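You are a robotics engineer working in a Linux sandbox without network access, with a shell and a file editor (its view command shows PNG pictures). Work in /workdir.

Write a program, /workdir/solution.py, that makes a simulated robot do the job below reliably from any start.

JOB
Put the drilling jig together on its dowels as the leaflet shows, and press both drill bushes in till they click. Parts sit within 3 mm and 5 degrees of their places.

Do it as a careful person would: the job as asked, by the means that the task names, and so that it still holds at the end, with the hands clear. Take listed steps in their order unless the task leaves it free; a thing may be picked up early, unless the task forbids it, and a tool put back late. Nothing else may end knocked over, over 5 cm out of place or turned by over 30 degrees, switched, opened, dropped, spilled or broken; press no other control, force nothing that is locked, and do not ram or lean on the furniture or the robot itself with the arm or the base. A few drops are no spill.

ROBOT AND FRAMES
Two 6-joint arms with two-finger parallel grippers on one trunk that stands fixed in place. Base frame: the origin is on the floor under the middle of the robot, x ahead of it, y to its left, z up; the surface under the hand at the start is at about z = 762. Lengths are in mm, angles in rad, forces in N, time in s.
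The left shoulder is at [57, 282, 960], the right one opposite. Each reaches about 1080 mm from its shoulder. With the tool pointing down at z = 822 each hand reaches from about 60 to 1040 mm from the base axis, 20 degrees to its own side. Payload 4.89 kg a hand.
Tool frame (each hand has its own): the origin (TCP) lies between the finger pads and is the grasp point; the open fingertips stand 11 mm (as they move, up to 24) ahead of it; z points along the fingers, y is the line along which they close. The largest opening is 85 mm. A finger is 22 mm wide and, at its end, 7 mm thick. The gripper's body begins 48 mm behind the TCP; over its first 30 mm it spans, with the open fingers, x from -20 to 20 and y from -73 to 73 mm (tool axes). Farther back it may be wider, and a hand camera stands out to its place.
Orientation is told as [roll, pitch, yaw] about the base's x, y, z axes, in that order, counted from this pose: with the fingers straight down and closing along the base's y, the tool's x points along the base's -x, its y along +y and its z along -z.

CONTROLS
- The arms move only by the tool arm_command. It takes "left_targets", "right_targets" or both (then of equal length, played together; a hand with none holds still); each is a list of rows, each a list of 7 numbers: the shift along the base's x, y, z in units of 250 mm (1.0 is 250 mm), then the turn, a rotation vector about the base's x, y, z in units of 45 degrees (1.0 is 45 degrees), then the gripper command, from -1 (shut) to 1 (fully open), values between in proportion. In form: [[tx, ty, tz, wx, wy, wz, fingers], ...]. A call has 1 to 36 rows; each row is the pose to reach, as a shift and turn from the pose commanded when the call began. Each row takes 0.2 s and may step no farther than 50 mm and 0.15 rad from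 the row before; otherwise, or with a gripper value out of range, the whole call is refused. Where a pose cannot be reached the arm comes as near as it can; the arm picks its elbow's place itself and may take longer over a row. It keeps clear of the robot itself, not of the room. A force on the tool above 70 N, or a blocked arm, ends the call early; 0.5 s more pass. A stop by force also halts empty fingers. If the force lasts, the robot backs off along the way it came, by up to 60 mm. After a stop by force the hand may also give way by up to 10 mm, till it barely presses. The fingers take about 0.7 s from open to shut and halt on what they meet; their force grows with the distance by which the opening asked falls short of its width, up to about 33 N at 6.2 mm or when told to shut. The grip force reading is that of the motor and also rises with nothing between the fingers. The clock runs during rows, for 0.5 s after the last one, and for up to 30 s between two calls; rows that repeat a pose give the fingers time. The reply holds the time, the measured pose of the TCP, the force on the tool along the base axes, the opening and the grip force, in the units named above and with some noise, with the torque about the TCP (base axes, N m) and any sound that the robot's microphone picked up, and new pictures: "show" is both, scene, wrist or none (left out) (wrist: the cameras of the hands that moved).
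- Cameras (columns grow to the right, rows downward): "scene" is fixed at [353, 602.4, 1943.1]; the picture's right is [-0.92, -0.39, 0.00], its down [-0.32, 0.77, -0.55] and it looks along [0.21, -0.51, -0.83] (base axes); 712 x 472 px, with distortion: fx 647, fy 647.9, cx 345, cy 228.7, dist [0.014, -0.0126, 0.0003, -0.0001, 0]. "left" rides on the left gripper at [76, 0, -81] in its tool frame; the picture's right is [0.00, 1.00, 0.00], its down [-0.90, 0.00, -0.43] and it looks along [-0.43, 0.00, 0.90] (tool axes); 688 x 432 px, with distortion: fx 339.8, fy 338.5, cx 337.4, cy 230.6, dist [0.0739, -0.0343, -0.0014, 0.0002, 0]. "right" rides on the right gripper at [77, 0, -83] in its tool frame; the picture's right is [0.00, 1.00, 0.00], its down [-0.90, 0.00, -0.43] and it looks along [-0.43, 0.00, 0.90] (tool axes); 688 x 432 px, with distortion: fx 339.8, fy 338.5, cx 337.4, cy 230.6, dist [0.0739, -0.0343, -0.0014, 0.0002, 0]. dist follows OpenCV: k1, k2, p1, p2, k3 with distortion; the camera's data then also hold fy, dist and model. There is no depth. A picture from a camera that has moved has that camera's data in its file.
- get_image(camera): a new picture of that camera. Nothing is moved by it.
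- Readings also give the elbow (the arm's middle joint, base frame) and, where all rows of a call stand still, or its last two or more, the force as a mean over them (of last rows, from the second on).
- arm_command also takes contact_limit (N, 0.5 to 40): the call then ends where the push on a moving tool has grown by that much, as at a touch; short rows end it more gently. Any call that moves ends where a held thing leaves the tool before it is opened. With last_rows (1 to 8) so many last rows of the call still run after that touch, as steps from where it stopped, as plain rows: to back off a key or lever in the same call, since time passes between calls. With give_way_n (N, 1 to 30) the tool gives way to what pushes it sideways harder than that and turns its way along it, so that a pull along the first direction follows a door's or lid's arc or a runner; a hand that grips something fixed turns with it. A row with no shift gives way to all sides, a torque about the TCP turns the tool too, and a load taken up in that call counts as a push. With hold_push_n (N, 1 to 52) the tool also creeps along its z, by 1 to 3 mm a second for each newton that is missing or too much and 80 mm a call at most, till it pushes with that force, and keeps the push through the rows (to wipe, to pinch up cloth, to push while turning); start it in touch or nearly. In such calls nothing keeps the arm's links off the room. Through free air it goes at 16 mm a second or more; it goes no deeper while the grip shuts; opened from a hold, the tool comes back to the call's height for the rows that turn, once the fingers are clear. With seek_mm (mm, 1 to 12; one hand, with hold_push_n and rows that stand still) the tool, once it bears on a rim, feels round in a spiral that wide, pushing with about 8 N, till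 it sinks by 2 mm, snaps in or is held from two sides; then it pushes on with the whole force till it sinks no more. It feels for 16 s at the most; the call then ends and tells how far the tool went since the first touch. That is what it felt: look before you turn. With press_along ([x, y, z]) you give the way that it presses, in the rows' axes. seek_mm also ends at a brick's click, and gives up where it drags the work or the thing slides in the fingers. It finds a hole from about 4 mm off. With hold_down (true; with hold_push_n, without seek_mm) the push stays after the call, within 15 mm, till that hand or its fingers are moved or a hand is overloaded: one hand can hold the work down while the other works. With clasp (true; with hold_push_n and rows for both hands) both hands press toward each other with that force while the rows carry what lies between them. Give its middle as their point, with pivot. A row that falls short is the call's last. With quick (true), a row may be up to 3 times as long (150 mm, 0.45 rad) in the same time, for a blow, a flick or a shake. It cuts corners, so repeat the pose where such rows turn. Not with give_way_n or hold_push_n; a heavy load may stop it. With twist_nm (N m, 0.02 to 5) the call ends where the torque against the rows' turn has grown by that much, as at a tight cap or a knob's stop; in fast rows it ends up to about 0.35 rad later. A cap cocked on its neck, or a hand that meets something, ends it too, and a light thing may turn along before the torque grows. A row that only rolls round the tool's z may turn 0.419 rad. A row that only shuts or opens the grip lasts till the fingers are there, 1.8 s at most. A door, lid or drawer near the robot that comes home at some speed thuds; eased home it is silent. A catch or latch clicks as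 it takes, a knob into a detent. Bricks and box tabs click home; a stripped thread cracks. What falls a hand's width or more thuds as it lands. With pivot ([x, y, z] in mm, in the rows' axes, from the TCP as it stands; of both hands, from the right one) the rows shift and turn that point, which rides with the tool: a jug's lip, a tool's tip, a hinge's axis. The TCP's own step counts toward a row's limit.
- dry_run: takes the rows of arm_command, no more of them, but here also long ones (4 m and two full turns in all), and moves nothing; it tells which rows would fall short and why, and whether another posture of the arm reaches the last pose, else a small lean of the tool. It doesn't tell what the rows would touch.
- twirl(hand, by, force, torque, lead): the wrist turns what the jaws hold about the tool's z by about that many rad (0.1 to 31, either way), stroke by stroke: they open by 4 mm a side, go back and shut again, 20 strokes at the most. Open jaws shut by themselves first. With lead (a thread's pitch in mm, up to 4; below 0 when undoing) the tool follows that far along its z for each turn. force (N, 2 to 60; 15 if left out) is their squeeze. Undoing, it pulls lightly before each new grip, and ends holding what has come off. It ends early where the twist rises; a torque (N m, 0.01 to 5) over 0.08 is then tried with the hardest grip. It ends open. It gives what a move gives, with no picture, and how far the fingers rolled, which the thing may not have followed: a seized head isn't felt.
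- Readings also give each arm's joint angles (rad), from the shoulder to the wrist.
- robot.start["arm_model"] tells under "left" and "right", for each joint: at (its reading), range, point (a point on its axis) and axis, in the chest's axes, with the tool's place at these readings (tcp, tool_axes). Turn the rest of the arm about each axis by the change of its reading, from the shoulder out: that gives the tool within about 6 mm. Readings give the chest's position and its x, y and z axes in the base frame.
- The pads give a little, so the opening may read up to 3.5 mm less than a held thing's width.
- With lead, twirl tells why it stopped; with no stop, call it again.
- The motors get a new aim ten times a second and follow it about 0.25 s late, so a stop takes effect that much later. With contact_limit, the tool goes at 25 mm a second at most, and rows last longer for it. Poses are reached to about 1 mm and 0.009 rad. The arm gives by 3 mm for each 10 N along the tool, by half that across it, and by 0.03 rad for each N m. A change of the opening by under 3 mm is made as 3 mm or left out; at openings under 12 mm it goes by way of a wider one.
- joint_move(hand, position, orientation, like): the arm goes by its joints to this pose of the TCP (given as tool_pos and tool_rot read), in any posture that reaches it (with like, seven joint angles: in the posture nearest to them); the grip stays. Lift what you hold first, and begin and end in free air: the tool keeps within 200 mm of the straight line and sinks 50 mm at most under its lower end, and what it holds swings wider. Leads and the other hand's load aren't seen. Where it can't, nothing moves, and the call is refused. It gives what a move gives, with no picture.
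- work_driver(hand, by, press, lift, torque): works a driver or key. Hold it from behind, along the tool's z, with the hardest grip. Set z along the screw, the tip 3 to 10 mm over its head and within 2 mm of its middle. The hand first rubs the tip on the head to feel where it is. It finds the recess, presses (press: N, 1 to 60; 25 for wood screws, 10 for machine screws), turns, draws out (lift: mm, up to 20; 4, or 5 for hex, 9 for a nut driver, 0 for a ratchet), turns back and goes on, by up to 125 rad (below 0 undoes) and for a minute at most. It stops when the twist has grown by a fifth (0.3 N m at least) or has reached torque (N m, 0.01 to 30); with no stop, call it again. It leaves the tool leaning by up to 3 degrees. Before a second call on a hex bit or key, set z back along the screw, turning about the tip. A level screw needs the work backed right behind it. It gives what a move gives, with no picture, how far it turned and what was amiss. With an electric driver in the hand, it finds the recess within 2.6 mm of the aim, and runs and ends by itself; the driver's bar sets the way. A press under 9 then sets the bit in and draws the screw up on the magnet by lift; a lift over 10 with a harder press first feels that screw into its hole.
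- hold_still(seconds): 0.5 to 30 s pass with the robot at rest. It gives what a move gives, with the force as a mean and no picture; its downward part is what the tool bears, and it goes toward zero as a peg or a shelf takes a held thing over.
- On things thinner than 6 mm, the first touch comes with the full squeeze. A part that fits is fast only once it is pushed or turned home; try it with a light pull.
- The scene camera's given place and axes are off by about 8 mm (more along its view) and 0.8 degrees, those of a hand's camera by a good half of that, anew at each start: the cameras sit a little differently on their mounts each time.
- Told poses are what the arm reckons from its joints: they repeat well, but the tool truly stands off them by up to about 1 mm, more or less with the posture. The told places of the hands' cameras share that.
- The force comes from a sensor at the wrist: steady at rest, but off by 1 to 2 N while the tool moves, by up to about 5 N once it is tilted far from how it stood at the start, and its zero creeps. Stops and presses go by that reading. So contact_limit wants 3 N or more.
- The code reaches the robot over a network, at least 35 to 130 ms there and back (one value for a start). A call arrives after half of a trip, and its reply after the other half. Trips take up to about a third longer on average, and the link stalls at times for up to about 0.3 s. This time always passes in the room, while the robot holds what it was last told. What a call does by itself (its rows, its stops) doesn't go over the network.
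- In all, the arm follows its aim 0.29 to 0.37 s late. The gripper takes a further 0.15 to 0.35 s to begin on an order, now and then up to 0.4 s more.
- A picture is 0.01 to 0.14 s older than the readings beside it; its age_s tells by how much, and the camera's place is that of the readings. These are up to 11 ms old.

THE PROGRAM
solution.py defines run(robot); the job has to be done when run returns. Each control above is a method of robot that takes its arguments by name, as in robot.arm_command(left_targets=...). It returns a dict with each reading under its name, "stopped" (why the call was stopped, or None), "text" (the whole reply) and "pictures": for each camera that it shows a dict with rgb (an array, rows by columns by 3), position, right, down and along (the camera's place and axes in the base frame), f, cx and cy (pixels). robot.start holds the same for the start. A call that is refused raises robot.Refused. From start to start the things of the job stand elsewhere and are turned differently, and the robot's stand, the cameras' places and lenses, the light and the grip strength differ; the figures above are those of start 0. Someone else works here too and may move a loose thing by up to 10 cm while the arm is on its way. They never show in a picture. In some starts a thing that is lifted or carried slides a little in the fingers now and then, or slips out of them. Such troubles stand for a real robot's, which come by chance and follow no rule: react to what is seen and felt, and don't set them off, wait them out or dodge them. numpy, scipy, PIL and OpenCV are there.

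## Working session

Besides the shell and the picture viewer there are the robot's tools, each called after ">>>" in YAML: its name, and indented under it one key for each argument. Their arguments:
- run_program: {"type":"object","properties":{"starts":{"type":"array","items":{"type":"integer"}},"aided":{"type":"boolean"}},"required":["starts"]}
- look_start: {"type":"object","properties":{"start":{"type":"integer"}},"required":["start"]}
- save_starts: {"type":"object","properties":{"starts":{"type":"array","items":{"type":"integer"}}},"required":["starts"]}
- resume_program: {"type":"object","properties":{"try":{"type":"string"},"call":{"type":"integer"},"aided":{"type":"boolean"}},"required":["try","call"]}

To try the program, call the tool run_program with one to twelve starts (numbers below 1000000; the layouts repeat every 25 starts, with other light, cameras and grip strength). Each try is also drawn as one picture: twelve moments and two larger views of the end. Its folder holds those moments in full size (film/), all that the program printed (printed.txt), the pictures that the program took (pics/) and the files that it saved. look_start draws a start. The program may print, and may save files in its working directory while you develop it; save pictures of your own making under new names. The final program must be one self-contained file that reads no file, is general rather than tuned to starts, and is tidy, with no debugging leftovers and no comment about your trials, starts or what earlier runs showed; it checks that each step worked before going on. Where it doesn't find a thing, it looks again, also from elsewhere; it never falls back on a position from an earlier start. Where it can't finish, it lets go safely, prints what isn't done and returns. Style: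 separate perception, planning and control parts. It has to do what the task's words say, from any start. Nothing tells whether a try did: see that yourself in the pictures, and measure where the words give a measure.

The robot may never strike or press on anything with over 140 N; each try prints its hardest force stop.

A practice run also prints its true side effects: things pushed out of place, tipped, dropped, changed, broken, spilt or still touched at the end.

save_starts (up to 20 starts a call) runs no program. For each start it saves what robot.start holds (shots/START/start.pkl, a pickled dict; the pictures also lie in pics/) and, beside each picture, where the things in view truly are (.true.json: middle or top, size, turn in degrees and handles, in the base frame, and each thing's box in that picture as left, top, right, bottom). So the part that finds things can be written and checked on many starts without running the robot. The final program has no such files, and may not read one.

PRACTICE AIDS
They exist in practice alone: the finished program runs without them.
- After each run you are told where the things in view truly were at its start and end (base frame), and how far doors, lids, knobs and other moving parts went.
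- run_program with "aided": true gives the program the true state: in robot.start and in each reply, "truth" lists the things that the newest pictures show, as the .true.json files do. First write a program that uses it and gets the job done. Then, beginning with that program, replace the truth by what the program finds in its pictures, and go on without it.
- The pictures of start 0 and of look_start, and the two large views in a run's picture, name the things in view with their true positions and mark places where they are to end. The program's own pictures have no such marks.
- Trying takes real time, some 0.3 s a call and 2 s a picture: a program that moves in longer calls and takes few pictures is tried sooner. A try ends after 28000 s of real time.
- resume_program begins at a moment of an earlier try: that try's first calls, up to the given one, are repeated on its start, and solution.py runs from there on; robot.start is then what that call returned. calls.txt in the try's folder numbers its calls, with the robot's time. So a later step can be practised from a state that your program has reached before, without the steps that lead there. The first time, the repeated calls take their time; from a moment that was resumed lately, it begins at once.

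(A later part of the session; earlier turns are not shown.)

```bash
cd /workdir; ls; wc -l dev/*; cat build.sh; cat dev/p00_head.py dev/p10_shapes.py dev/p12_kit.py
```

```text
build.sh
dev
dev_bak1
exp
pics
runs
shots
solution.py
start0
tmp
    21 dev/base.py
    18 dev/e1.py
    21 dev/e2.py
    56 dev/e3.py
    69 dev/e4.py
    23 dev/e5.py
    16 dev/e6.py
    93 dev/p00_head.py
   153 dev/p10_shapes.py
    79 dev/p12_kit.py
    97 dev/p14_parts.py
   102 dev/p16_bench.py
   204 dev/p20_view.py
    83 dev/p22_calib.py
    20 dev/p24_board.py
   242 dev/p26_find.py
    80 dev/p30_kin.py
   130 dev/p32_room.py
   225 dev/p34_hold.py
   146 dev/p40_arm.py
   259 dev/p50_skills.py
   195 dev/p60_job.py
    66 dev/xlib.py
  2398 total
#!/bin/bash
# build.sh dev | final
cd /workdir
if [ "$1" = final ]; then cat dev/p[0-8]*.py | grep -v '#D$' > solution.py; else cat dev/p[0-8]*.py dev/xlib.py $2 > solution.py; fi
python -c "import ast;ast.parse(open('solution.py').read())"; python -m pyflakes solution.py 2>/dev/null | head; wc -l solution.py
"""Puts the drilling jig together: pads, dowels, fence, guide, end stop, bridge and bushes.

Lengths are in mm, angles in rad, forces in N. Poses are 4 x 4 matrices.
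"""
import copy
import functools
import itertools
from dataclasses import dataclass

import cv2
import numpy as np
from scipy.optimize import least_squares
from scipy.spatial.transform import Rotation

# ======================================================================================
# Geometry
# ======================================================================================

X, Y, Z = np.eye(3)
DOWN = np.diag([-1.0, 1.0, -1.0])  # the tool's axes at roll = pitch = yaw = 0
rad = np.radians


def unit(v):
    return v / (np.linalg.norm(v, axis=-1, keepdims=True) + 1e-12)


def turn(vector):
    """The rotation matrix of a rotation vector."""
    return cv2.Rodrigues(np.asarray(vector, float))[0]


def turn_of(matrix):
    """The rotation vector of a rotation matrix."""
    return Rotation.from_matrix(matrix).as_rotvec()


def pose(position=(0, 0, 0), rotation=None):
    result = np.eye(4)
    result[:3, 3] = position
    if rotation is not None:
        result[:3, :3] = rotation
    return result


def inverse(a):
    return pose(-a[:3, :3].T @ a[:3, 3], a[:3, :3].T)


def carry(a, points):
    """Points of a frame, told in the frame that its pose is given in."""
    return np.asarray(points, float) @ a[:3, :3].T + a[:3, 3]


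def carry_all(poses, points):
    """The same for many poses at once."""
    return points @ poses[:, :3, :3].transpose(0, 2, 1) + poses[:, None, :3, 3]


def shifted(a, shift):
    result = a.copy()
    result[..., :3, 3] += shift
    return result


def nudged(a, step):
    """A pose moved by a shift and a rotation vector, both in its own axes."""
    return a @ pose(step[:3], turn(step[3:]))


def offset(a, b):
    """The step that nudges pose a into pose b."""
    between = inverse(a) @ b
    return np.r_[between[:3, 3], turn_of(between[:3, :3])]


def blend(a, b, share):
    """The pose at that share of the straight way from a to b."""
    return nudged(a, offset(a, b) * share)


def frame(z_axis, x_hint):
    """Axes with the given z, and x as near to the hint as can be."""
    z_axis = unit(np.asarray(z_axis, float))
    y_axis = unit(np.cross(z_axis, x_hint))
    return np.column_stack([np.cross(y_axis, z_axis), y_axis, z_axis])


def tool_axes(yaw, lean=0.0):
    """Fingers down, leant away from the camera's side by lean, then turned about the vertical."""
    return turn(Z * yaw) @ turn(-Y * lean) @ DOWN


# ======================================================================================
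# Shapes
# ======================================================================================


@dataclass
class Block:
    """A box, or a cylinder about its z, given by its pose and its half sizes."""

    place: np.ndarray
    half: np.ndarray
    round: bool = False

    def moved(self, a):
        return Block(a @ self.place, self.half, self.round)

    def distance(self, points):
        """The signed distance of points from the surface."""
        local = np.abs((points - self.place[:3, 3]) @ self.place[:3, :3])
        if self.round:
            beyond = np.stack([np.hypot(local[..., 0], local[..., 1]), local[..., 2]], -1) - self.half[1:]
        else:
            beyond = local - self.half
        return np.linalg.norm(np.maximum(beyond, 0), axis=-1) + np.minimum(beyond.max(-1), 0)

    def entry(self, eye, rays, grow=0.0):
        """How many lengths of each ray it takes to enter the block; infinite if it misses."""
        start = (eye - self.place[:3, 3]) @ self.place[:3, :3]
        way = rays @ self.place[:3, :3] + 1e-9
        half = self.half + grow
        one, other = (-half - start) / way, (half - start) / way
        enter, leave = np.minimum(one, other).max(-1), np.maximum(one, other).min(-1)
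        if self.round:
            square = (way[..., :2] ** 2).sum(-1)
            middle = -(way[..., :2] * start[..., :2]).sum(-1) / square
            spread = middle**2 - ((start[..., :2] ** 2).sum(-1) - half[0] ** 2) / square
            root = np.sqrt(np.maximum(spread, 0))
            enter, leave = np.maximum(enter, middle - root), np.minimum(leave, middle + root)
        return np.where((enter < leave) & (leave > 0), enter, np.inf)

    def skin(self, spacing):
        """Points all over the surface."""
        def steps(half):
            return np.linspace(-half, half, max(2, int(np.ceil(2 * half / spacing)) + 1))

        if self.round:
            angles = np.linspace(0, 2 * np.pi, max(8, int(2 * np.pi * self.half[0] / spacing)), endpoint=False)
            rim = np.column_stack([np.cos(angles), np.sin(angles), 0 * angles]) * self.half[0]
            local = np.vstack([rim + Z * z for z in steps(self.half[2])] + [Z * self.half[2], -Z * self.half[2]])
        else:
            local = np.array(list(itertools.product(*map(steps, self.half))))
            local = local[np.isclose(np.abs(local), self.half).any(1)]
        return carry(self.place, local)


def box(middle, size):
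    return Block(pose(middle), np.array(size) / 2)


def box_between(low, high):
    return box((np.array(low) + high) / 2, np.abs(np.array(high, float) - low))


def cylinder(middle, diameter, height):
    return Block(pose(middle), np.array([diameter, diameter, height]) / 2, round=True)


# An edge is sampled in rows of: point, tangent, the normals of the two faces that meet there, kind.
OUTLINE, CREASE, HOLLOW = 0, 1, 2


def straight_edge(a, b, normals, kind, spacing):
    count = max(3, int(np.linalg.norm(b - a) / spacing))
    share = (np.arange(count)[:, None] + 1) / (count + 1)
    return np.hstack([a + (b - a) * share, np.tile(np.r_[unit(b - a), np.ravel(normals), kind], (count, 1))])


def round_edge(middle, diameter, face, kind, count=20):
    """The rim of a hole (HOLLOW) or of a cylinder (OUTLINE) in a face that looks up (1) or down (-1)."""
    angles = np.linspace(0, 2 * np.pi, count, endpoint=False)
    out = np.column_stack([np.cos(angles), np.sin(angles), 0 * angles])
    up = np.tile(Z * face, (count, 1))
    second = up if kind == HOLLOW else out
    return np.column_stack([middle + out * diameter / 2, np.cross(up, out), up, second, np.full(count, kind)])


def rectangle_edges(middle, size, kind, spacing):
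    """The rim of a pocket (HOLLOW) or of a plate's top (OUTLINE)."""
    corners = np.array(middle) + np.array([[1, -1, 0], [1, 1, 0], [-1, 1, 0], [-1, -1, 0]]) * np.r_[size, 0] / 2
    return np.vstack([straight_edge(a, b, (Z, Z), kind, spacing) for a, b in zip(corners, np.roll(corners, -1, 0))])


def box_edges(size, spacing):
    half, rows = np.array(size) / 2, []
    for axis, (s, t) in itertools.product(range(3), itertools.product((1, -1), repeat=2)):
        along, first, second = np.roll(np.eye(3), -axis, axis=0)
        middle = (s * first + t * second) * half
        rows.append(straight_edge(middle - along * half, middle + along * half, (s * first, t * second), OUTLINE, spacing))
    return np.vstack(rows)


@dataclass
class Shape:
    """A rigid thing as the blocks that it fills and the edges that a camera can see of it."""

    blocks: list
    edges: np.ndarray

    def at(self, place):
        return [block.moved(place) for block in self.blocks]

    def joined(self, other, place):
        """This shape together with another that has the given pose in its frame."""
        directions = (other.edges[:, 3:12].reshape(-1, 3, 3) @ place[:3, :3].T).reshape(-1, 9)
        edges = np.column_stack([carry(place, other.edges[:, :3]), directions, other.edges[:, 12]])
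        return Shape(self.blocks + other.at(place), np.vstack([self.edges, edges]))

    def seen_from(self, eye):
        """The points, tangents and kinds of the edges that show from a point in the shape's frame.

        Tangents run so that the shape (or the hollow) lies on their left.
        """
        point, tangent, first, second = (self.edges[:, i:i + 3] for i in (0, 3, 6, 9))
        sight = unit(eye - point)
        one, other = (first * sight).sum(1), (second * sight).sum(1)
        fold = (first * second).sum(1)
        folded, faint = fold < 0.9, (fold > 0.5) & (fold < 0.9) & (np.minimum(one, other) > 0)
        kind = np.where(folded & (np.minimum(one, other) > 0), CREASE, self.edges[:, 12])
        outward = (np.cross(tangent, sight) * (first + second)).sum(1)
        tangent = np.where((folded & (outward < 0))[:, None], -tangent, tangent)
        rows = [np.column_stack([point, tangent, kind])[(np.maximum(one, other) > np.where(folded, 0.0, 0.2)) & ~faint]]
        for block in self.blocks:
            radius, (x, y, _) = block.half[0], carry(inverse(block.place), eye)
            if block.round and np.hypot(x, y) > 1.2 * radius:
                heights = np.linspace(-1, 1, int(block.half[2]) + 2)[:, None] * (block.half[2] - 1.5)
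                for side in (1, -1):
                    angle = np.arctan2(y, x) + side * np.arccos(radius / np.hypot(x, y))
                    line = carry(block.place, radius * (X * np.cos(angle) + Y * np.sin(angle)) + Z * heights)
                    rows.append(np.column_stack([line, np.tile(np.r_[block.place[:3, 2] * side, OUTLINE], (len(line), 1))]))
        rows = np.vstack(rows)
        if len(self.blocks) > 1:
            rows = rows[~hidden(eye, rows[:, :3], self.blocks, grow=-0.8)]
        return rows[:, :3], rows[:, 3:6], rows[:, 6]


def hidden(eye, points, blocks, grow=0.0):
    """Which of the points one of the blocks covers from the eye."""
    covered = np.zeros(points.shape[:-1], bool)
    for block in blocks:
        covered |= block.entry(eye, points - eye, grow) < 1
    return covered


# ======================================================================================
# The kit and the gripper
# ======================================================================================
# The jig's frame lies in the middle of the base's top face, y along it toward the end stop.

BASE_SIZE = (110.0, 290.0, 24.0)
BOARD_LEVEL, BENCH_LEVEL = -24.0, -36.0
BENCH_HEIGHT = 762.0  # above the floor
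HOLES = np.array([[32.5, -90, 0], [32.5, 70, 0], [32.5, 124, 0], [-32.5, 10, 0], [-32.5, 70, 0], [-32.5, 124, 0]])
POCKETS = np.array([[0, -85.0, 0], [0, 70.0, 0]])
BASE = Shape(
    [box((0, 0, -12), BASE_SIZE)],
    np.vstack([round_edge(hole, 10.1, 1, HOLLOW) for hole in HOLES]
              + [rectangle_edges(pocket, (34.8, 60.8), HOLLOW, 5) for pocket in POCKETS]
              + [rectangle_edges((0, 0, 0), BASE_SIZE[:2], OUTLINE, 8)]))

DOWEL_SLOTS = np.array([[x, y, 6.0] for y in (196, 238, 280) for x in (-55, 0)])  # the middles of parts in the racks
BUSH_SLOTS = np.array([[-70, y, -11.0] for y in (-215, -275)])

# What the board carries: itself, the base, the dowel rack, the bush rack and the corner brackets.
ON_BOARD = [box_between((-115, -310, BENCH_LEVEL), (185, 310, BOARD_LEVEL)), *BASE.blocks,
            box_between((-70, 181, BOARD_LEVEL), (15, 295, -4)),
            box_between((-88, -295, BOARD_LEVEL), (-52, -195, -10)),
            *(box_between((x * inner, y * near, BOARD_LEVEL), (x * 69, y * 159, -14))
              for x in (1, -1) for y in (1, -1) for inner, near in ((55, 117), (27, 145)))]
# What stands round it: the leaflet, the switch box, the stand of drill bits and the wall.
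ROUND_BOARD = [Block(pose((277, 0, 97), turn(Y * rad(15))), np.array([40, 212, 150])),
               box_between((238, 248, BENCH_LEVEL), (330, 535, 85)),
               box_between((105, 385, BENCH_LEVEL), (165, 535, 95)),
               box_between((375, -700, BENCH_LEVEL), (450, 700, 900))]
SEARCHED = np.array([[-380.0, -520.0], [300.0, 520.0]])  # the corners of the area in which parts are looked for

OPEN, SHUT = 85.0, 0.0
PAD_LENGTH, PAD_WIDTH, PAD_THICKNESS, TIP_RADIUS = 37.5, 22.0, 7.3, 5.0
# The palm, the gripper's body with the wrist, the box on its back and the camera, in the tool's frame.
HAND_BODY = [box_between((-20, -38, -90), (20, 38, -48)), cylinder((0, 0, -160), 80, 160),
             box_between((-58, -20, -132), (-38, 20, -84)),
             Block(pose((82, 0, -94), turn(-Y * rad(25.5))), np.full(3, 14.0))]


def tip_ahead(gap):
    """How far the fingertips stand ahead of the TCP; they swing forward as they close."""
    return np.sqrt(57.5**2 - (gap / 2 - 5.7) ** 2) - 33.0


def finger_blocks(gap):
    """Both fingers in the tool's frame: the two pads, the two plates behind them, then the links."""
    tip, fingers = tip_ahead(gap), []
    for side in (1, -1):
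        def across(y):
            return side * (gap / 2 + y)

        blocks = [box_between((-11, across(0), tip - PAD_LENGTH), (11, across(PAD_THICKNESS), tip)),
                  box_between((-8, across(7), tip - 36), (8, across(14), tip - 5)),
                  box_between((-14, across(2), tip - 52), (14, across(20), tip - 31))]
        for root, end, width in (((0, side * 13, -77), (0, across(7.5), tip - 44.5), 39),
                                 ((0, side * (56 + gap / 11), -66 - gap / 4), (0, across(25.5), tip - 51), 30)):
            way = np.subtract(end, root)
            place = pose(np.add(end, root) / 2, frame(way, X))
            blocks.append(Block(place, np.array([width / 2, 6.5, np.linalg.norm(way) / 2 + 6])))
        fingers.append(blocks)
    return [block for pair in zip(*fingers) for block in pair]


def finger_edges(gap):
    """The edges of the finger pads that the hand's own camera sees sharply."""
    tip, half, rows = tip_ahead(gap), PAD_WIDTH / 2, []
    corner = TIP_RADIUS * (1 - np.sqrt(0.5))
    for side in (1, -1):
        inner, outer = side * gap / 2, side * (gap / 2 + PAD_THICKNESS)
        ends = [((half - corner, inner, tip - corner), (half - corner, outer, tip - corner)),
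                ((half, inner + side, tip - PAD_LENGTH), (half, outer, tip - PAD_LENGTH))]
        if gap > 30:
            ends += [((-half, inner, tip - PAD_LENGTH), (-half, inner, tip - TIP_RADIUS)),
                     ((-half + TIP_RADIUS, inner, tip), (half - TIP_RADIUS, inner, tip))]
        rows += [straight_edge(np.array(a), np.array(b), (X, X), OUTLINE, 1.5) for a, b in ends]
    return np.vstack(rows)
```

```bash
cd /workdir; cat dev/p14_parts.py dev/p16_bench.py
```

```text
def drilled(size, holes, spacing):
    """A box with holes (x, y, diameter) through it along its z."""
    rims = [round_edge(np.array([x, y, face * size[2] / 2]), diameter, face, HOLLOW)
            for x, y, diameter in holes for face in (1, -1)]
    return Shape([box((0, 0, 0), size)], np.vstack([box_edges(size, spacing)] + rims))


def bar_shape(length, hole):
    return drilled((length, 26, 30), [(hole, 0, 10.4), (-hole, 0, 10.4)], 3 + length / 80)


def bridge_shape():
    shape = drilled((91, 58, 12), [(32.5, 0, 10.4), (-32.5, 0, 10.4), (0, 16, 16), (0, -16, 16)], 3.5)
    off_corner = (np.abs(shape.edges[:, 0]) < 41) | (np.abs(shape.edges[:, 1]) < 24.5)
    return Shape(shape.blocks, shape.edges[off_corner])


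def dowel_shape():
    rims = [round_edge(Z * height * face, diameter, face, OUTLINE, 14) for face in (1, -1) for height, diameter in ((28.3, 10), (30, 7))]
    for rim, normal in zip(rims, itertools.cycle((slice(6, 9), slice(9, 12)))):
        rim[:, normal] = unit(rim[:, 6:9] + rim[:, 9:12])  # both rims border on the chamfer
    return Shape([cylinder((0, 0, 0), 10, 60)], np.vstack(rims))


def bush_shape():
    rims = [round_edge(Z * 10.2, 21.6, 1, OUTLINE, 28), round_edge(Z * 0.7, 21.6, -1, OUTLINE, 24),
            round_edge(Z * -10.2, 15.2, -1, OUTLINE, 24)]
    bores = [round_edge(Z * 10.0 * face, 10, face, HOLLOW, 14) for face in (1, -1)]
    return Shape([cylinder((0, 0, 5.5), 22, 10), cylinder((0, 0, -5), 16, 11)], np.vstack(rims + bores))


@dataclass(eq=False)
class Kind:
    """A kind of part. Its frame lies in its middle, with z up as it sits in the jig and x along it."""

    name: str
    shape: Shape
    colour: tuple = ()    # log(red / green) and log(blue / green), less those of the board
    variance: tuple = ()  # how far that colour may be off, in the same terms
    rests: tuple = ()     # the turns that bring it into each way that it can lie on a flat top
    depth: float = 0.0    # how far it sinks from its first touch with the jig till it is home
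    reversible: bool = True

    @property
    def round(self):
        return self.shape.blocks[0].round

    def skin(self):
        return np.vstack([block.skin(6) for block in self.shape.blocks])

    def core(self):
        """A few points spread through its inside."""
        corners = np.array([[1, 1, 1], [1, -1, -1], [-1, 1, -1], [-1, -1, 1], [0.4, -1, 1], [-0.4, 1, 1], [0, 0, -1]])
        return np.vstack([carry(block.place, corners * block.half * (0.55 if self.round else 0.75))
                          for block in self.shape.blocks])

    def radius(self):
        return np.linalg.norm(self.skin, axis=1).max()

    def symmetries(self):
        """The turns that leave it the same."""
        spins = np.linspace(0, 2 * np.pi, 24 if self.round else 2, endpoint=False)
        flips = (0, np.pi) if self.reversible else (0,)
        return np.array([pose(rotation=turn(X * flip) @ turn(Z * spin)) for flip in flips for spin in spins])


UPRIGHT, UPSIDE_DOWN, ON_SIDE, ON_END = np.eye(3), turn(Y * np.pi), turn(X * np.pi / 2), turn(Y * np.pi / 2)
BOX_RESTS = (UPRIGHT, ON_SIDE, ON_END)
PAD = Kind("backing pad", drilled((60, 34, 20), [], 3), (0.45, -0.29), (0.05, 0.09), BOX_RESTS, 8)
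DOWEL = Kind("dowel", dowel_shape(), (0.42, -0.32), (0.1, 0.16), (UPRIGHT, ON_END), 16)
FENCE = Kind("long fence", bar_shape(240, 80), (0.64, -0.47), (0.07, 0.2), BOX_RESTS, 44)
GUIDE = Kind("short guide", bar_shape(140, 30), (-0.3, 0.67), (0.3, 0.2), BOX_RESTS, 44)
STOP = Kind("end stop", bar_shape(91, 32.5), (0.39, -1.6), (0.1, 0.55), BOX_RESTS, 44)
BRIDGE = Kind("bush bridge", bridge_shape(), (1.45, -0.35), (0.4, 0.35), BOX_RESTS, 14)
BUSH = Kind("drill bush", bush_shape(), (0.21, 0.03), (0.11, 0.15), (UPRIGHT, UPSIDE_DOWN, ON_END, turn(Y * rad(75))),
            11, reversible=False)
PARTS = [FENCE, GUIDE, STOP, BRIDGE, PAD, PAD, BUSH, BUSH, *[DOWEL] * 6]

# The leaflet's steps, in its order: the kind of part and its place in the jig's frame.
LENGTHWISE = turn(Z * np.pi / 2)
STEPS = [*((PAD, pose(pocket + 2 * Z, LENGTHWISE)) for pocket in POCKETS),
         *((DOWEL, pose(hole + 14 * Z)) for hole in HOLES),
         (FENCE, pose((32.5, -10, 15), LENGTHWISE)), (GUIDE, pose((-32.5, 40, 15), LENGTHWISE)),
         (STOP, pose((0, 124, 15))), (BRIDGE, pose((0, 70, 36))),
         (BUSH, pose((0, 86, 41.5))), (BUSH, pose((0, 54, 41.5)))]


def nearest_equal(kind, place, near):
    """Of the poses that put a part of the kind into the same place, the one that is turned least from another."""
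    equal = place @ kind.symmetries
    return equal[(equal[:, :3, :3] * near[:3, :3]).sum((1, 2)).argmax()]


@dataclass(eq=False)
class Part:
    kind: Kind
    place: np.ndarray = None  # None while it isn't known, or a hand holds it
    step: int = None          # the step of the leaflet in which it was put into the jig


class Bench:
    """What is known of the things on the bench, in the work frame: the jig's frame as it was first found."""

    def __init__(self):
        self.base = np.eye(4)
        self.parts = [Part(kind) for kind in PARTS]

    def placed(self, without=None):
        return [part for part in self.parts if part is not without and part.place is not None]

    def blocks(self, without=None):
        return ([block.moved(self.base) for block in ON_BOARD] + ROUND_BOARD
                + [block for part in self.placed(without) for block in part.kind.shape.at(part.place)])

    def edge_points(self, without=None):
        """Points along the edges of the known things."""
        floors = [rectangle_edges(pocket - 8 * Z, (34.8, 60.8), HOLLOW, 3) for pocket in POCKETS]
        slots = [round_edge(slot * (1, 1, 0) - 4 * Z, 12, 1, HOLLOW) for slot in DOWEL_SLOTS]
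        return np.vstack([carry(self.base, edges[:, :3]) for edges in (BASE.edges, *floors, *slots)]
                         + [carry(part.place, part.kind.shape.edges[:, :3]) for part in self.placed(without)]
                         + [block.skin(3) if block.round else carry(block.place, box_edges(2 * block.half, 3)[:, :3])
                            for block in self.blocks(without)])

    def terrain(self, without=None):
        return Terrain(self.blocks(without))

    def goal(self, step):
        return self.base @ STEPS[step][1]

    def loose(self, kind=None):
        """The parts, or those of one kind, that aren't in the jig yet."""
        return [part for part in self.parts if part.step is None and kind in (None, part.kind)]

    def open_steps(self):
        return sorted(set(range(len(STEPS))) - {part.step for part in self.parts})

    def jig(self):
        """The shape of the base with all that has been put onto it."""
        shape = BASE
        for part in self.parts:
            if part.step is not None:
                shape = shape.joined(part.kind.shape, inverse(self.base) @ part.place)
        return shape

    def entry(self, step):
        """The goal of a step, moved to where the dowels' tops or the bridge's holes that take the part truly are."""
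        kind, goal = STEPS[step][0], self.goal(step)
        fitted = [(part, self.goal(part.step)) for part in self.parts if part.step is not None]
        for part, due in fitted:
            if kind is BUSH and part.kind is BRIDGE:
                return nearest_equal(BRIDGE, part.place, due) @ inverse(due) @ goal
        tops = np.array([[carry(place, 30 * Z) for place in (nearest_equal(DOWEL, part.place, due), due)] for part, due in fitted
                         if part.kind is DOWEL and kind.shape.at(goal)[0].distance(due[:3, 3] + 18 * Z) < 3])
        if len(tops) != 2:
            return goal
        found, due = (tops[1] - tops[0]) @ [1, 1j, 0]
        return pose(goal[:3, 3] + (tops[:, 0] - tops[:, 1]).mean(0) * (1, 1, 0), turn(Z * np.angle(found / due)) @ goal[:3, :3])

    def free_slots(self, kind):
        """The poses in which a part of the kind can stand in a rack."""
        slots = [self.base @ pose(slot) for slot in {DOWEL: DOWEL_SLOTS, BUSH: BUSH_SLOTS}.get(kind, [])]
        return [slot for slot in slots if self.has_room(kind, slot)]

    def next_seats(self, kind):
        """The poses in which a part of the kind can stand at the next step's place, be it home or not."""
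        return [shifted(self.goal(step), Z * rise) for step in self.open_steps()[:1] if STEPS[step][0] is kind
                for rise in np.arange(0, kind.depth, 3)]

    def has_room(self, kind, place):
        """Whether a part could be there without being inside another loose one, or one of its kind."""
        inside = carry(place, kind.core)
        return all(block.distance(inside).min() > 0 for other in self.placed() for block in other.kind.shape.at(other.place)
                   if other.step is None or other.kind is kind)

    def seated(self, step):
        """The part that stands in a step's place and only needs to be pressed home; None if there's none."""
        kind, goal = STEPS[step][0], self.goal(step)
        for part in self.loose(kind):
            if part.place is not None:
                off = offset(nearest_equal(kind, goal, part.place), part.place)
                if kind is DOWEL:  # it may lean in its hole
                    off[:2] -= np.cross(off[3:], Z)[:2] * (off[2] + 14)
                if np.hypot(*off[:2]) < 3.5 and abs(off[2]) < kind.depth - 1 and np.linalg.norm(off[3:]) < rad(16):
                    return part
        return None

    def move_base(self, base):
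        """Takes a new pose of the base; what lies on the board has gone along with it."""
        change = base @ inverse(self.base)
        for part in self.placed():
            if ON_BOARD[0].moved(self.base).distance(part.place[:3, 3] * (1, 1, 0) + BOARD_LEVEL * Z) < 1:
                part.place = change @ part.place
        self.base = base
```

```bash
cd /workdir; cat dev/p20_view.py dev/p22_calib.py dev/p24_board.py
```

```text
# ======================================================================================
# Perception: pictures and the fitting of shapes to them
# ======================================================================================


def told_place(picture):
    """The camera's pose as the robot tells it."""
    axes = np.column_stack([picture["right"], picture["down"], picture["along"]])
    return pose(picture["position"], Rotation.from_matrix(axes).as_matrix())


class View:
    """A picture, with the poses of its camera and of the tool that carries the camera."""

    def __init__(self, picture, mount, tool=None, gap=None, cast=(0.0, 0.0)):
        self.rgb = cv2.GaussianBlur(picture["rgb"].astype(np.float32), (0, 0), 0.7)
        self.focal = np.array([picture["f"], picture.get("fy", picture["f"])])
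        self.centre = np.array([picture["cx"], picture["cy"]])
        self.lens = np.array(picture.get("dist", np.zeros(5)), float)
        self.size = np.array(self.rgb.shape[1::-1])
        self.tool = np.eye(4) if tool is None else tool
        self.gap, self.cast = gap, cast
        self.fingers = [] if gap is None else [block.moved(self.tool) for block in finger_blocks(gap)]
        self.set_mount(mount)

    def set_mount(self, mount):
        self.place = self.tool @ mount
        self.eye = self.place[:3, 3]

    def in_tool_frame(self):
        view, back = copy.copy(self), inverse(self.tool)
        view.tool, view.fingers = np.eye(4), [block.moved(back) for block in self.fingers]
        view.set_mount(back @ self.place)
        return view

    def project(self, points):
        """The pixels of points; those behind or far beside the camera land outside the picture."""
        return self.pixels_of((points - self.eye) @ self.place[:3, :3])

    def pixels_of(self, local):
        depth = np.maximum(local[..., 2], 1e-3)
        x, y = (np.clip(local[..., i] / depth, -1.25, 1.25) for i in (0, 1))
        k1, k2, p1, p2, k3, fx, fy, cx, cy = np.r_[self.lens, self.focal, self.centre].tolist()
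        square = x * x + y * y
        bent = np.minimum(square, 1.7)
        scale = 1 + bent * (k1 + bent * (k2 + bent * k3)) + 2 * (p1 * y + p2 * x)
        return np.stack([(x * scale + p2 * square) * fx + cx, (y * scale + p1 * square) * fy + cy], -1)

    def rays(self, pixels):
        flat = (np.reshape(pixels, (-1, 1, 2)) - self.centre) / self.focal
        flat = cv2.undistortPoints(flat, np.eye(3), self.lens).reshape(-1, 2)
        return np.column_stack([flat, np.ones(len(flat))]) @ self.place[:3, :3].T

    def on_level(self, pixels, height):
        """Where the pixels' rays meet a level plane."""
        rays = self.rays(pixels)
        return self.eye + rays * (height - self.eye[2]) / np.minimum(rays[:, 2:], -0.05)

    def within(self, pixels, margin=3):
        return ((pixels > margin) & (pixels < self.size - 1 - margin)).all(-1)

    def shows(self, points, others=()):
        """Which points lie in the picture with neither the fingers nor other blocks before them."""
        return (self.within(self.project(points)) & ~hidden(self.eye, points, self.fingers[:2], 0.6)
                & ~hidden(self.eye, points, self.fingers[2:], 2.0) & ~hidden(self.eye, points, others, 0.3))

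    def open_view(self):
        """Where the picture isn't covered by the fingers; its rim doesn't count."""
        mask = np.zeros(self.rgb.shape[:2], np.uint8)
        mask[3:-3, 3:-3] = 1
        for block in self.fingers:
            cv2.fillConvexPoly(mask, cv2.convexHull(self.project(block.skin(15)).astype(np.int32)), 0)
        return cv2.erode(mask, np.ones((7, 7), np.uint8)).astype(bool)

    def index(self, pixels):
        """Indices into the picture's arrays; what lies outside comes onto the rim."""
        return tuple(np.clip(pixels[..., i] + 0.5, 0, int(self.size[i]) - 1).astype(np.intp) for i in (1, 0))

    def colours(self):
        """Each pixel's colour in the terms of Kind.colour."""
        levels = np.log(cv2.blur(self.rgb, (3, 3)) + 4)
        return levels[..., ::2] - levels[..., 1:2] - np.float32(self.cast)

    def vivid(self):
        """The picture with its colours strengthened, so that a change of colour counts for more than a shadow."""
        return 2.4 * self.rgb - 1.4 * self.rgb.mean(2, keepdims=True)

    def edge_maps(self):
        """For edges that run in each of eight directions, how clearly one lies near each pixel."""
        across, down = (cv2.Sobel(self.vivid, cv2.CV_32F, i, 1 - i, scale=0.25) for i in (1, 0))
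        xx, xy, yy = (cv2.blur((a * b).sum(2), (3, 3)) for a, b in ((across, across), (across, down), (down, down)))
        floor = 3 + 0.05 * np.linalg.norm(self.vivid, axis=2)
        steps = [np.sqrt(np.maximum(xx * s * s - 2 * xy * s * c + yy * c * c, 0))
                 for s, c in ((float(np.sin(a)), float(np.cos(a))) for a in np.arange(8) * np.pi / 8)]
        clear = [np.maximum(step - 1.6 * steps[k - 4], 0) for k, step in enumerate(steps)]
        return np.array([cv2.GaussianBlur(cv2.dilate(c / (c + floor), np.ones((3, 3))), (0, 0), 1.0) for c in clear])


def sample(image, pixels):
    """The image's values at pixels (n, m, 2)."""
    return cv2.remap(image, pixels.astype(np.float32), None, cv2.INTER_LINEAR, borderMode=cv2.BORDER_REPLICATE)


@dataclass
class Matches:
    """Points on a shape's edges, and how far across them the picture's edges lie."""

    points: np.ndarray    # in the shape's frame
    tangents: np.ndarray
    slopes: np.ndarray    # pixels across the edge per mm, in the camera's frame
    shifts: np.ndarray    # pixels
    strength: np.ndarray  # 0 to 1
    kinds: np.ndarray

    def errors(self, in_camera):
        return (self.slopes * carry(in_camera, self.points)).sum(1) - self.shifts


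def match_edges(view, place, points, tangents, kinds, reach):
    """Looks across each edge point, up to reach pixels away, for a step in the picture's colour."""
    if not len(points):
        return Matches(points, tangents, points, kinds, kinds, kinds)
    where, along = carry(place, points), tangents @ place[:3, :3].T
    outward = unit(np.cross(along, view.eye - where))
    pixels = view.project(where)
    forward = unit(view.project(where + 0.1 * along) - pixels)
    normal = np.column_stack([-forward[:, 1], forward[:, 0]])
    rate = ((view.project(where + 0.1 * outward) - pixels) * normal).sum(1) / 0.1
    normal *= np.sign(rate)[:, None]

    steps = np.arange(-reach - 1.5, reach + 1.6, 0.5)
    profile = sum(sample(view.vivid, (pixels + k * forward)[:, None] + normal[:, None] * steps[:, None])
                  for k in (-1, 0, 1)) / 3
    change = profile[:, 4:] - profile[:, :-4]
    size = np.linalg.norm(change, axis=2)
    size[(kinds == HOLLOW)[:, None] & (change.sum(2) < 0)] = 0
    before, here, after = size[:, :-2], size[:, 1:-1], size[:, 2:]
    steps = steps[3:-3]
    contrast = here / (12 + 0.18 * np.linalg.norm(profile[:, 3:-3], axis=2))
    merit = np.where((here >= before) & (here > after), np.sqrt(contrast), 0) * np.exp(-0.5 * (steps / reach) ** 2)
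    best = np.arange(len(points)), merit.argmax(1)
    fine = 0.25 * (before - after)[best] / ((before - 2 * here + after)[best] - 1e-6)
    strength = np.where(merit[best] > 0, np.clip(contrast[best] * 1.3 - 0.15, 0, 1), 0)
    slopes = (outward * np.abs(rate)[:, None]) @ view.place[:3, :3]
    return Matches(points, tangents, slopes, steps[best[1]] + np.clip(fine, -0.5, 0.5), strength, kinds)


def match_shape(view, shape, place, reach, others=()):
    points, tangents, kinds = shape.seen_from(carry(inverse(place), view.eye))
    shown = view.shows(carry(place, points), others)
    return match_edges(view, place, points[shown], tangents[shown], kinds[shown], reach)


@dataclass
class Belief:
    """A pose with its uncertainty: three shifts and three turns."""

    place: np.ndarray
    spread: tuple


@dataclass
class Fit:
    place: np.ndarray
    support: float  # the share of the edges in view that the pictures bear out
    whole: float    # the same, but low unless the sides and each of the two ends are borne out
    count: int      # edge points in view


def fit_shape(views, shape, belief, reaches=(6, 4, 2.5, 2), others=()):
    """Moves a shape till its edges lie on those of the pictures."""
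    place = belief.place.copy()
    stiffness = np.diag(1 / np.array(belief.spread))

    def strain():
        return stiffness @ np.r_[place[:3, 3] - belief.place[:3, 3], turn_of(place[:3, :3] @ belief.place[:3, :3].T)]

    for reach in reaches:
        found = [match_shape(view, shape, place, reach, others) for view in views]
        points, tangents, shifts, strength, kinds = (np.concatenate([getattr(m, name) for m in found])
                                                     for name in ("points", "tangents", "shifts", "strength", "kinds"))
        if len(points) < 6:
            return Fit(place, 0.0, 0.0, len(points))
        slopes = np.vstack([m.slopes @ view.place[:3, :3].T for m, view in zip(found, views)])
        eyes = np.repeat([view.eye for view in views], [len(m.points) for m in found], axis=0)
        for tolerance in (reach / 2, reach / 3, reach / 4):
            arms = points @ place[:3, :3].T
            errors = (slopes * (arms + place[:3, 3] - eyes)).sum(1) - shifts
            weights = strength / (1 + (errors / tolerance) ** 2) ** 2
            jacobian = np.hstack([slopes, np.cross(arms, slopes)])
            step = -np.linalg.solve(jacobian.T @ (jacobian * weights[:, None]) + stiffness.T @ stiffness,
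                                    jacobian.T @ (weights * errors) + stiffness.T @ strain())
            place = pose(place[:3, 3] + step[:3], turn(step[3:]) @ place[:3, :3])
    long = shape.blocks[0].half.argmax()
    groups = np.where(np.abs(tangents[:, long]) > 0.8, 0, 1 + (points[:, long] > 0))
    weights = np.where(kinds == CREASE, 0.4, 1)
    borne, shown = (np.bincount(groups, w, 3) for w in (weights * np.sqrt(strength) * np.exp(-0.5 * errors**2), weights))
    return Fit(place, borne.sum() / shown.sum(), np.cbrt(np.prod((borne + 1.2) / (shown + 3))), len(points))


# ======================================================================================
# Perception: the base, and how the cameras sit on the hands
# ======================================================================================


def dark_spots(view):
    """The middles of small dark spots on bright ground."""
    grey = view.rgb.mean(2)
    ground = cv2.morphologyEx(grey, cv2.MORPH_CLOSE, np.ones((33, 33), np.uint8))
    _, labels, stats, middles = cv2.connectedComponentsWithStats((grey < 0.7 * ground).astype(np.uint8))
    width, height, area = stats[:, 2:].T
    bright = sample(ground, middles[None])[0] > 0.65 * np.percentile(grey, 98)
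    return middles[(area > 15) & (area < 900) & (area > 0.55 * width * height) & bright
                   & (np.maximum(width, height) < 2.5 * np.minimum(width, height))]


def find_base(view, level):
    """The base's pose, from the pattern of its holes in one picture; None if it doesn't show."""
    pixels = dark_spots(view)
    if len(pixels) < 4:
        return None
    spots = view.on_level(pixels, level) @ [1, 1j, 0]
    holes = HOLES @ [1, 1j, 0]
    guesses = {}
    for (a, b), (i, j) in itertools.product(itertools.combinations(range(len(holes)), 2),
                                            itertools.permutations(range(len(spots)), 2)):
        factor = (spots[j] - spots[i]) / (holes[b] - holes[a])
        if 0.75 < abs(factor) < 1.3:
            origin = spots[i] - factor * holes[a]
            apart = np.abs((origin + factor * holes)[:, None] - spots)
            pairs = tuple(np.where(apart.min(1) < 4, apart.argmin(1), -1))
            if sum(k >= 0 for k in pairs) >= 4:
                middle = view.eye + (np.array([origin.real, origin.imag, level]) - view.eye) / abs(factor)
                guesses[pairs] = pose(middle, turn(Z * np.angle(factor)))
    fits = [fit_shape([view], BASE, Belief(guess, (9, 9, 9, 0.03, 0.03, 0.05))) for guess in guesses.values()]
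    best = max(fits, key=lambda fit: fit.support, default=None)
    return best.place if best and best.support > 0.55 else None


def calibrate(views, bases, mount):
    """How the camera and the gripper truly sit in the told tool frame, and the base's pose.

    bases holds the base's pose as each view shows it with the camera at the told mount.
    """
    seen = [inverse(view.place) @ base for view, base in zip(views, bases)]
    base, gripper = pose(bases[0][:3, 3], turn(Z * turn_of(bases[0][:3, :3])[2])), np.eye(4)
    arm_error = np.array([0.3, 0.3, 0.3, 0.0012, 0.0012, 0.0012])
    gripper_error = np.array([0.6, 0.6, 0.4, 0.002, 0.002, 0.002])
    scale = np.array([1, 1, 1, 0.005, 0.005, 0.005])

    def disagreement(x):
        return np.concatenate([offset(nudged(base, x[6:]), view.tool @ nudged(mount, x[:6]) @ t) / scale
                               for view, t in zip(views, seen)] + [x[:6] / scale / 30, x[9:11] / 0.002])

    x = least_squares(disagreement, np.zeros(12), x_scale=np.tile(scale, 2)).x
    mount, base = nudged(mount, x[:6]), nudged(base, x[6:])
    for reach in (8, 4, 2):
        of_base, of_fingers = [], []
        for view, t in zip(views, seen):
            view.set_mount(mount)
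            of_base.append(match_shape(view, BASE, view.place @ t, 2))
            edges = finger_edges(view.gap)
            of_fingers.append(match_edges(view, view.tool @ gripper, edges[:, :3], edges[:, 3:6], edges[:, 12], reach))

        def errors(x):
            camera, fingers = nudged(mount, x[:6]), nudged(gripper, x[12:18])
            rows = [x[9:11] / 0.002, offset(np.eye(4), fingers) / gripper_error]
            for view, slip, on_base, on_fingers in zip(views, x[18:].reshape(-1, 6), of_base, of_fingers):
                in_camera = inverse(nudged(view.tool, slip) @ camera) @ nudged(base, x[6:12])
                rows += [softened(on_base.errors(in_camera), 0.5) * on_base.strength, slip / arm_error,
                         softened(on_fingers.errors(inverse(camera) @ fingers), reach / 4) * on_fingers.strength]
            return np.concatenate(rows)

        x = least_squares(errors, np.zeros(18 + 6 * len(views)), x_scale=np.tile(scale, 3 + len(views)), max_nfev=12).x
        mount, base, gripper = nudged(mount, x[:6]), nudged(base, x[6:12]), nudged(gripper, x[12:18])
    return mount, gripper, base


def softened(errors, tolerance):
    """Errors whose squares grow only slowly beyond the tolerance."""
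    return np.sign(errors) * tolerance * np.sqrt(np.log1p((errors / tolerance) ** 2))




def find_board(views):
    """The rough pose of the jig's frame, from the green of the board under it; None if too little shows."""
    level, cell = BENCH_HEIGHT - BENCH_LEVEL + BOARD_LEVEL, 8
    points = np.stack(np.broadcast_arrays(np.arange(200, 1300, cell)[:, None], np.arange(-700, 700, cell), level), -1)
    green = np.zeros(points.shape[:2], bool)
    for view in views:
        pixels = view.project(points)
        r, g, b = np.moveaxis(sample(cv2.blur(view.rgb, (3, 3)), pixels), -1, 0)
        green |= view.within(pixels) & (g > 0.97 * r) & (g > 1.15 * b) & (g * g > 1.3 * r * b) & (g > 25)
    green = cv2.morphologyEx(green.astype(np.uint8), cv2.MORPH_OPEN, np.ones((3, 3), np.uint8))
    _, labels = cv2.connectedComponents(cv2.dilate(green, np.ones((9, 9), np.uint8)))
    areas = np.bincount(labels[green > 0], minlength=1) * cell**2
    if areas.max() < 25000:
        return None
    spots = points[(labels == areas.argmax()) & (green > 0), :2].astype(np.float32)
    middle, (width, length), angle = cv2.minAreaRect(spots)
    axes = turn(Z * rad((angle + 90 * (width > length) + 90) % 180 - 90))
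    return pose(np.r_[middle, BENCH_HEIGHT - BENCH_LEVEL] - axes @ (ON_BOARD[0].place[:3, 3] * X), axes)
```

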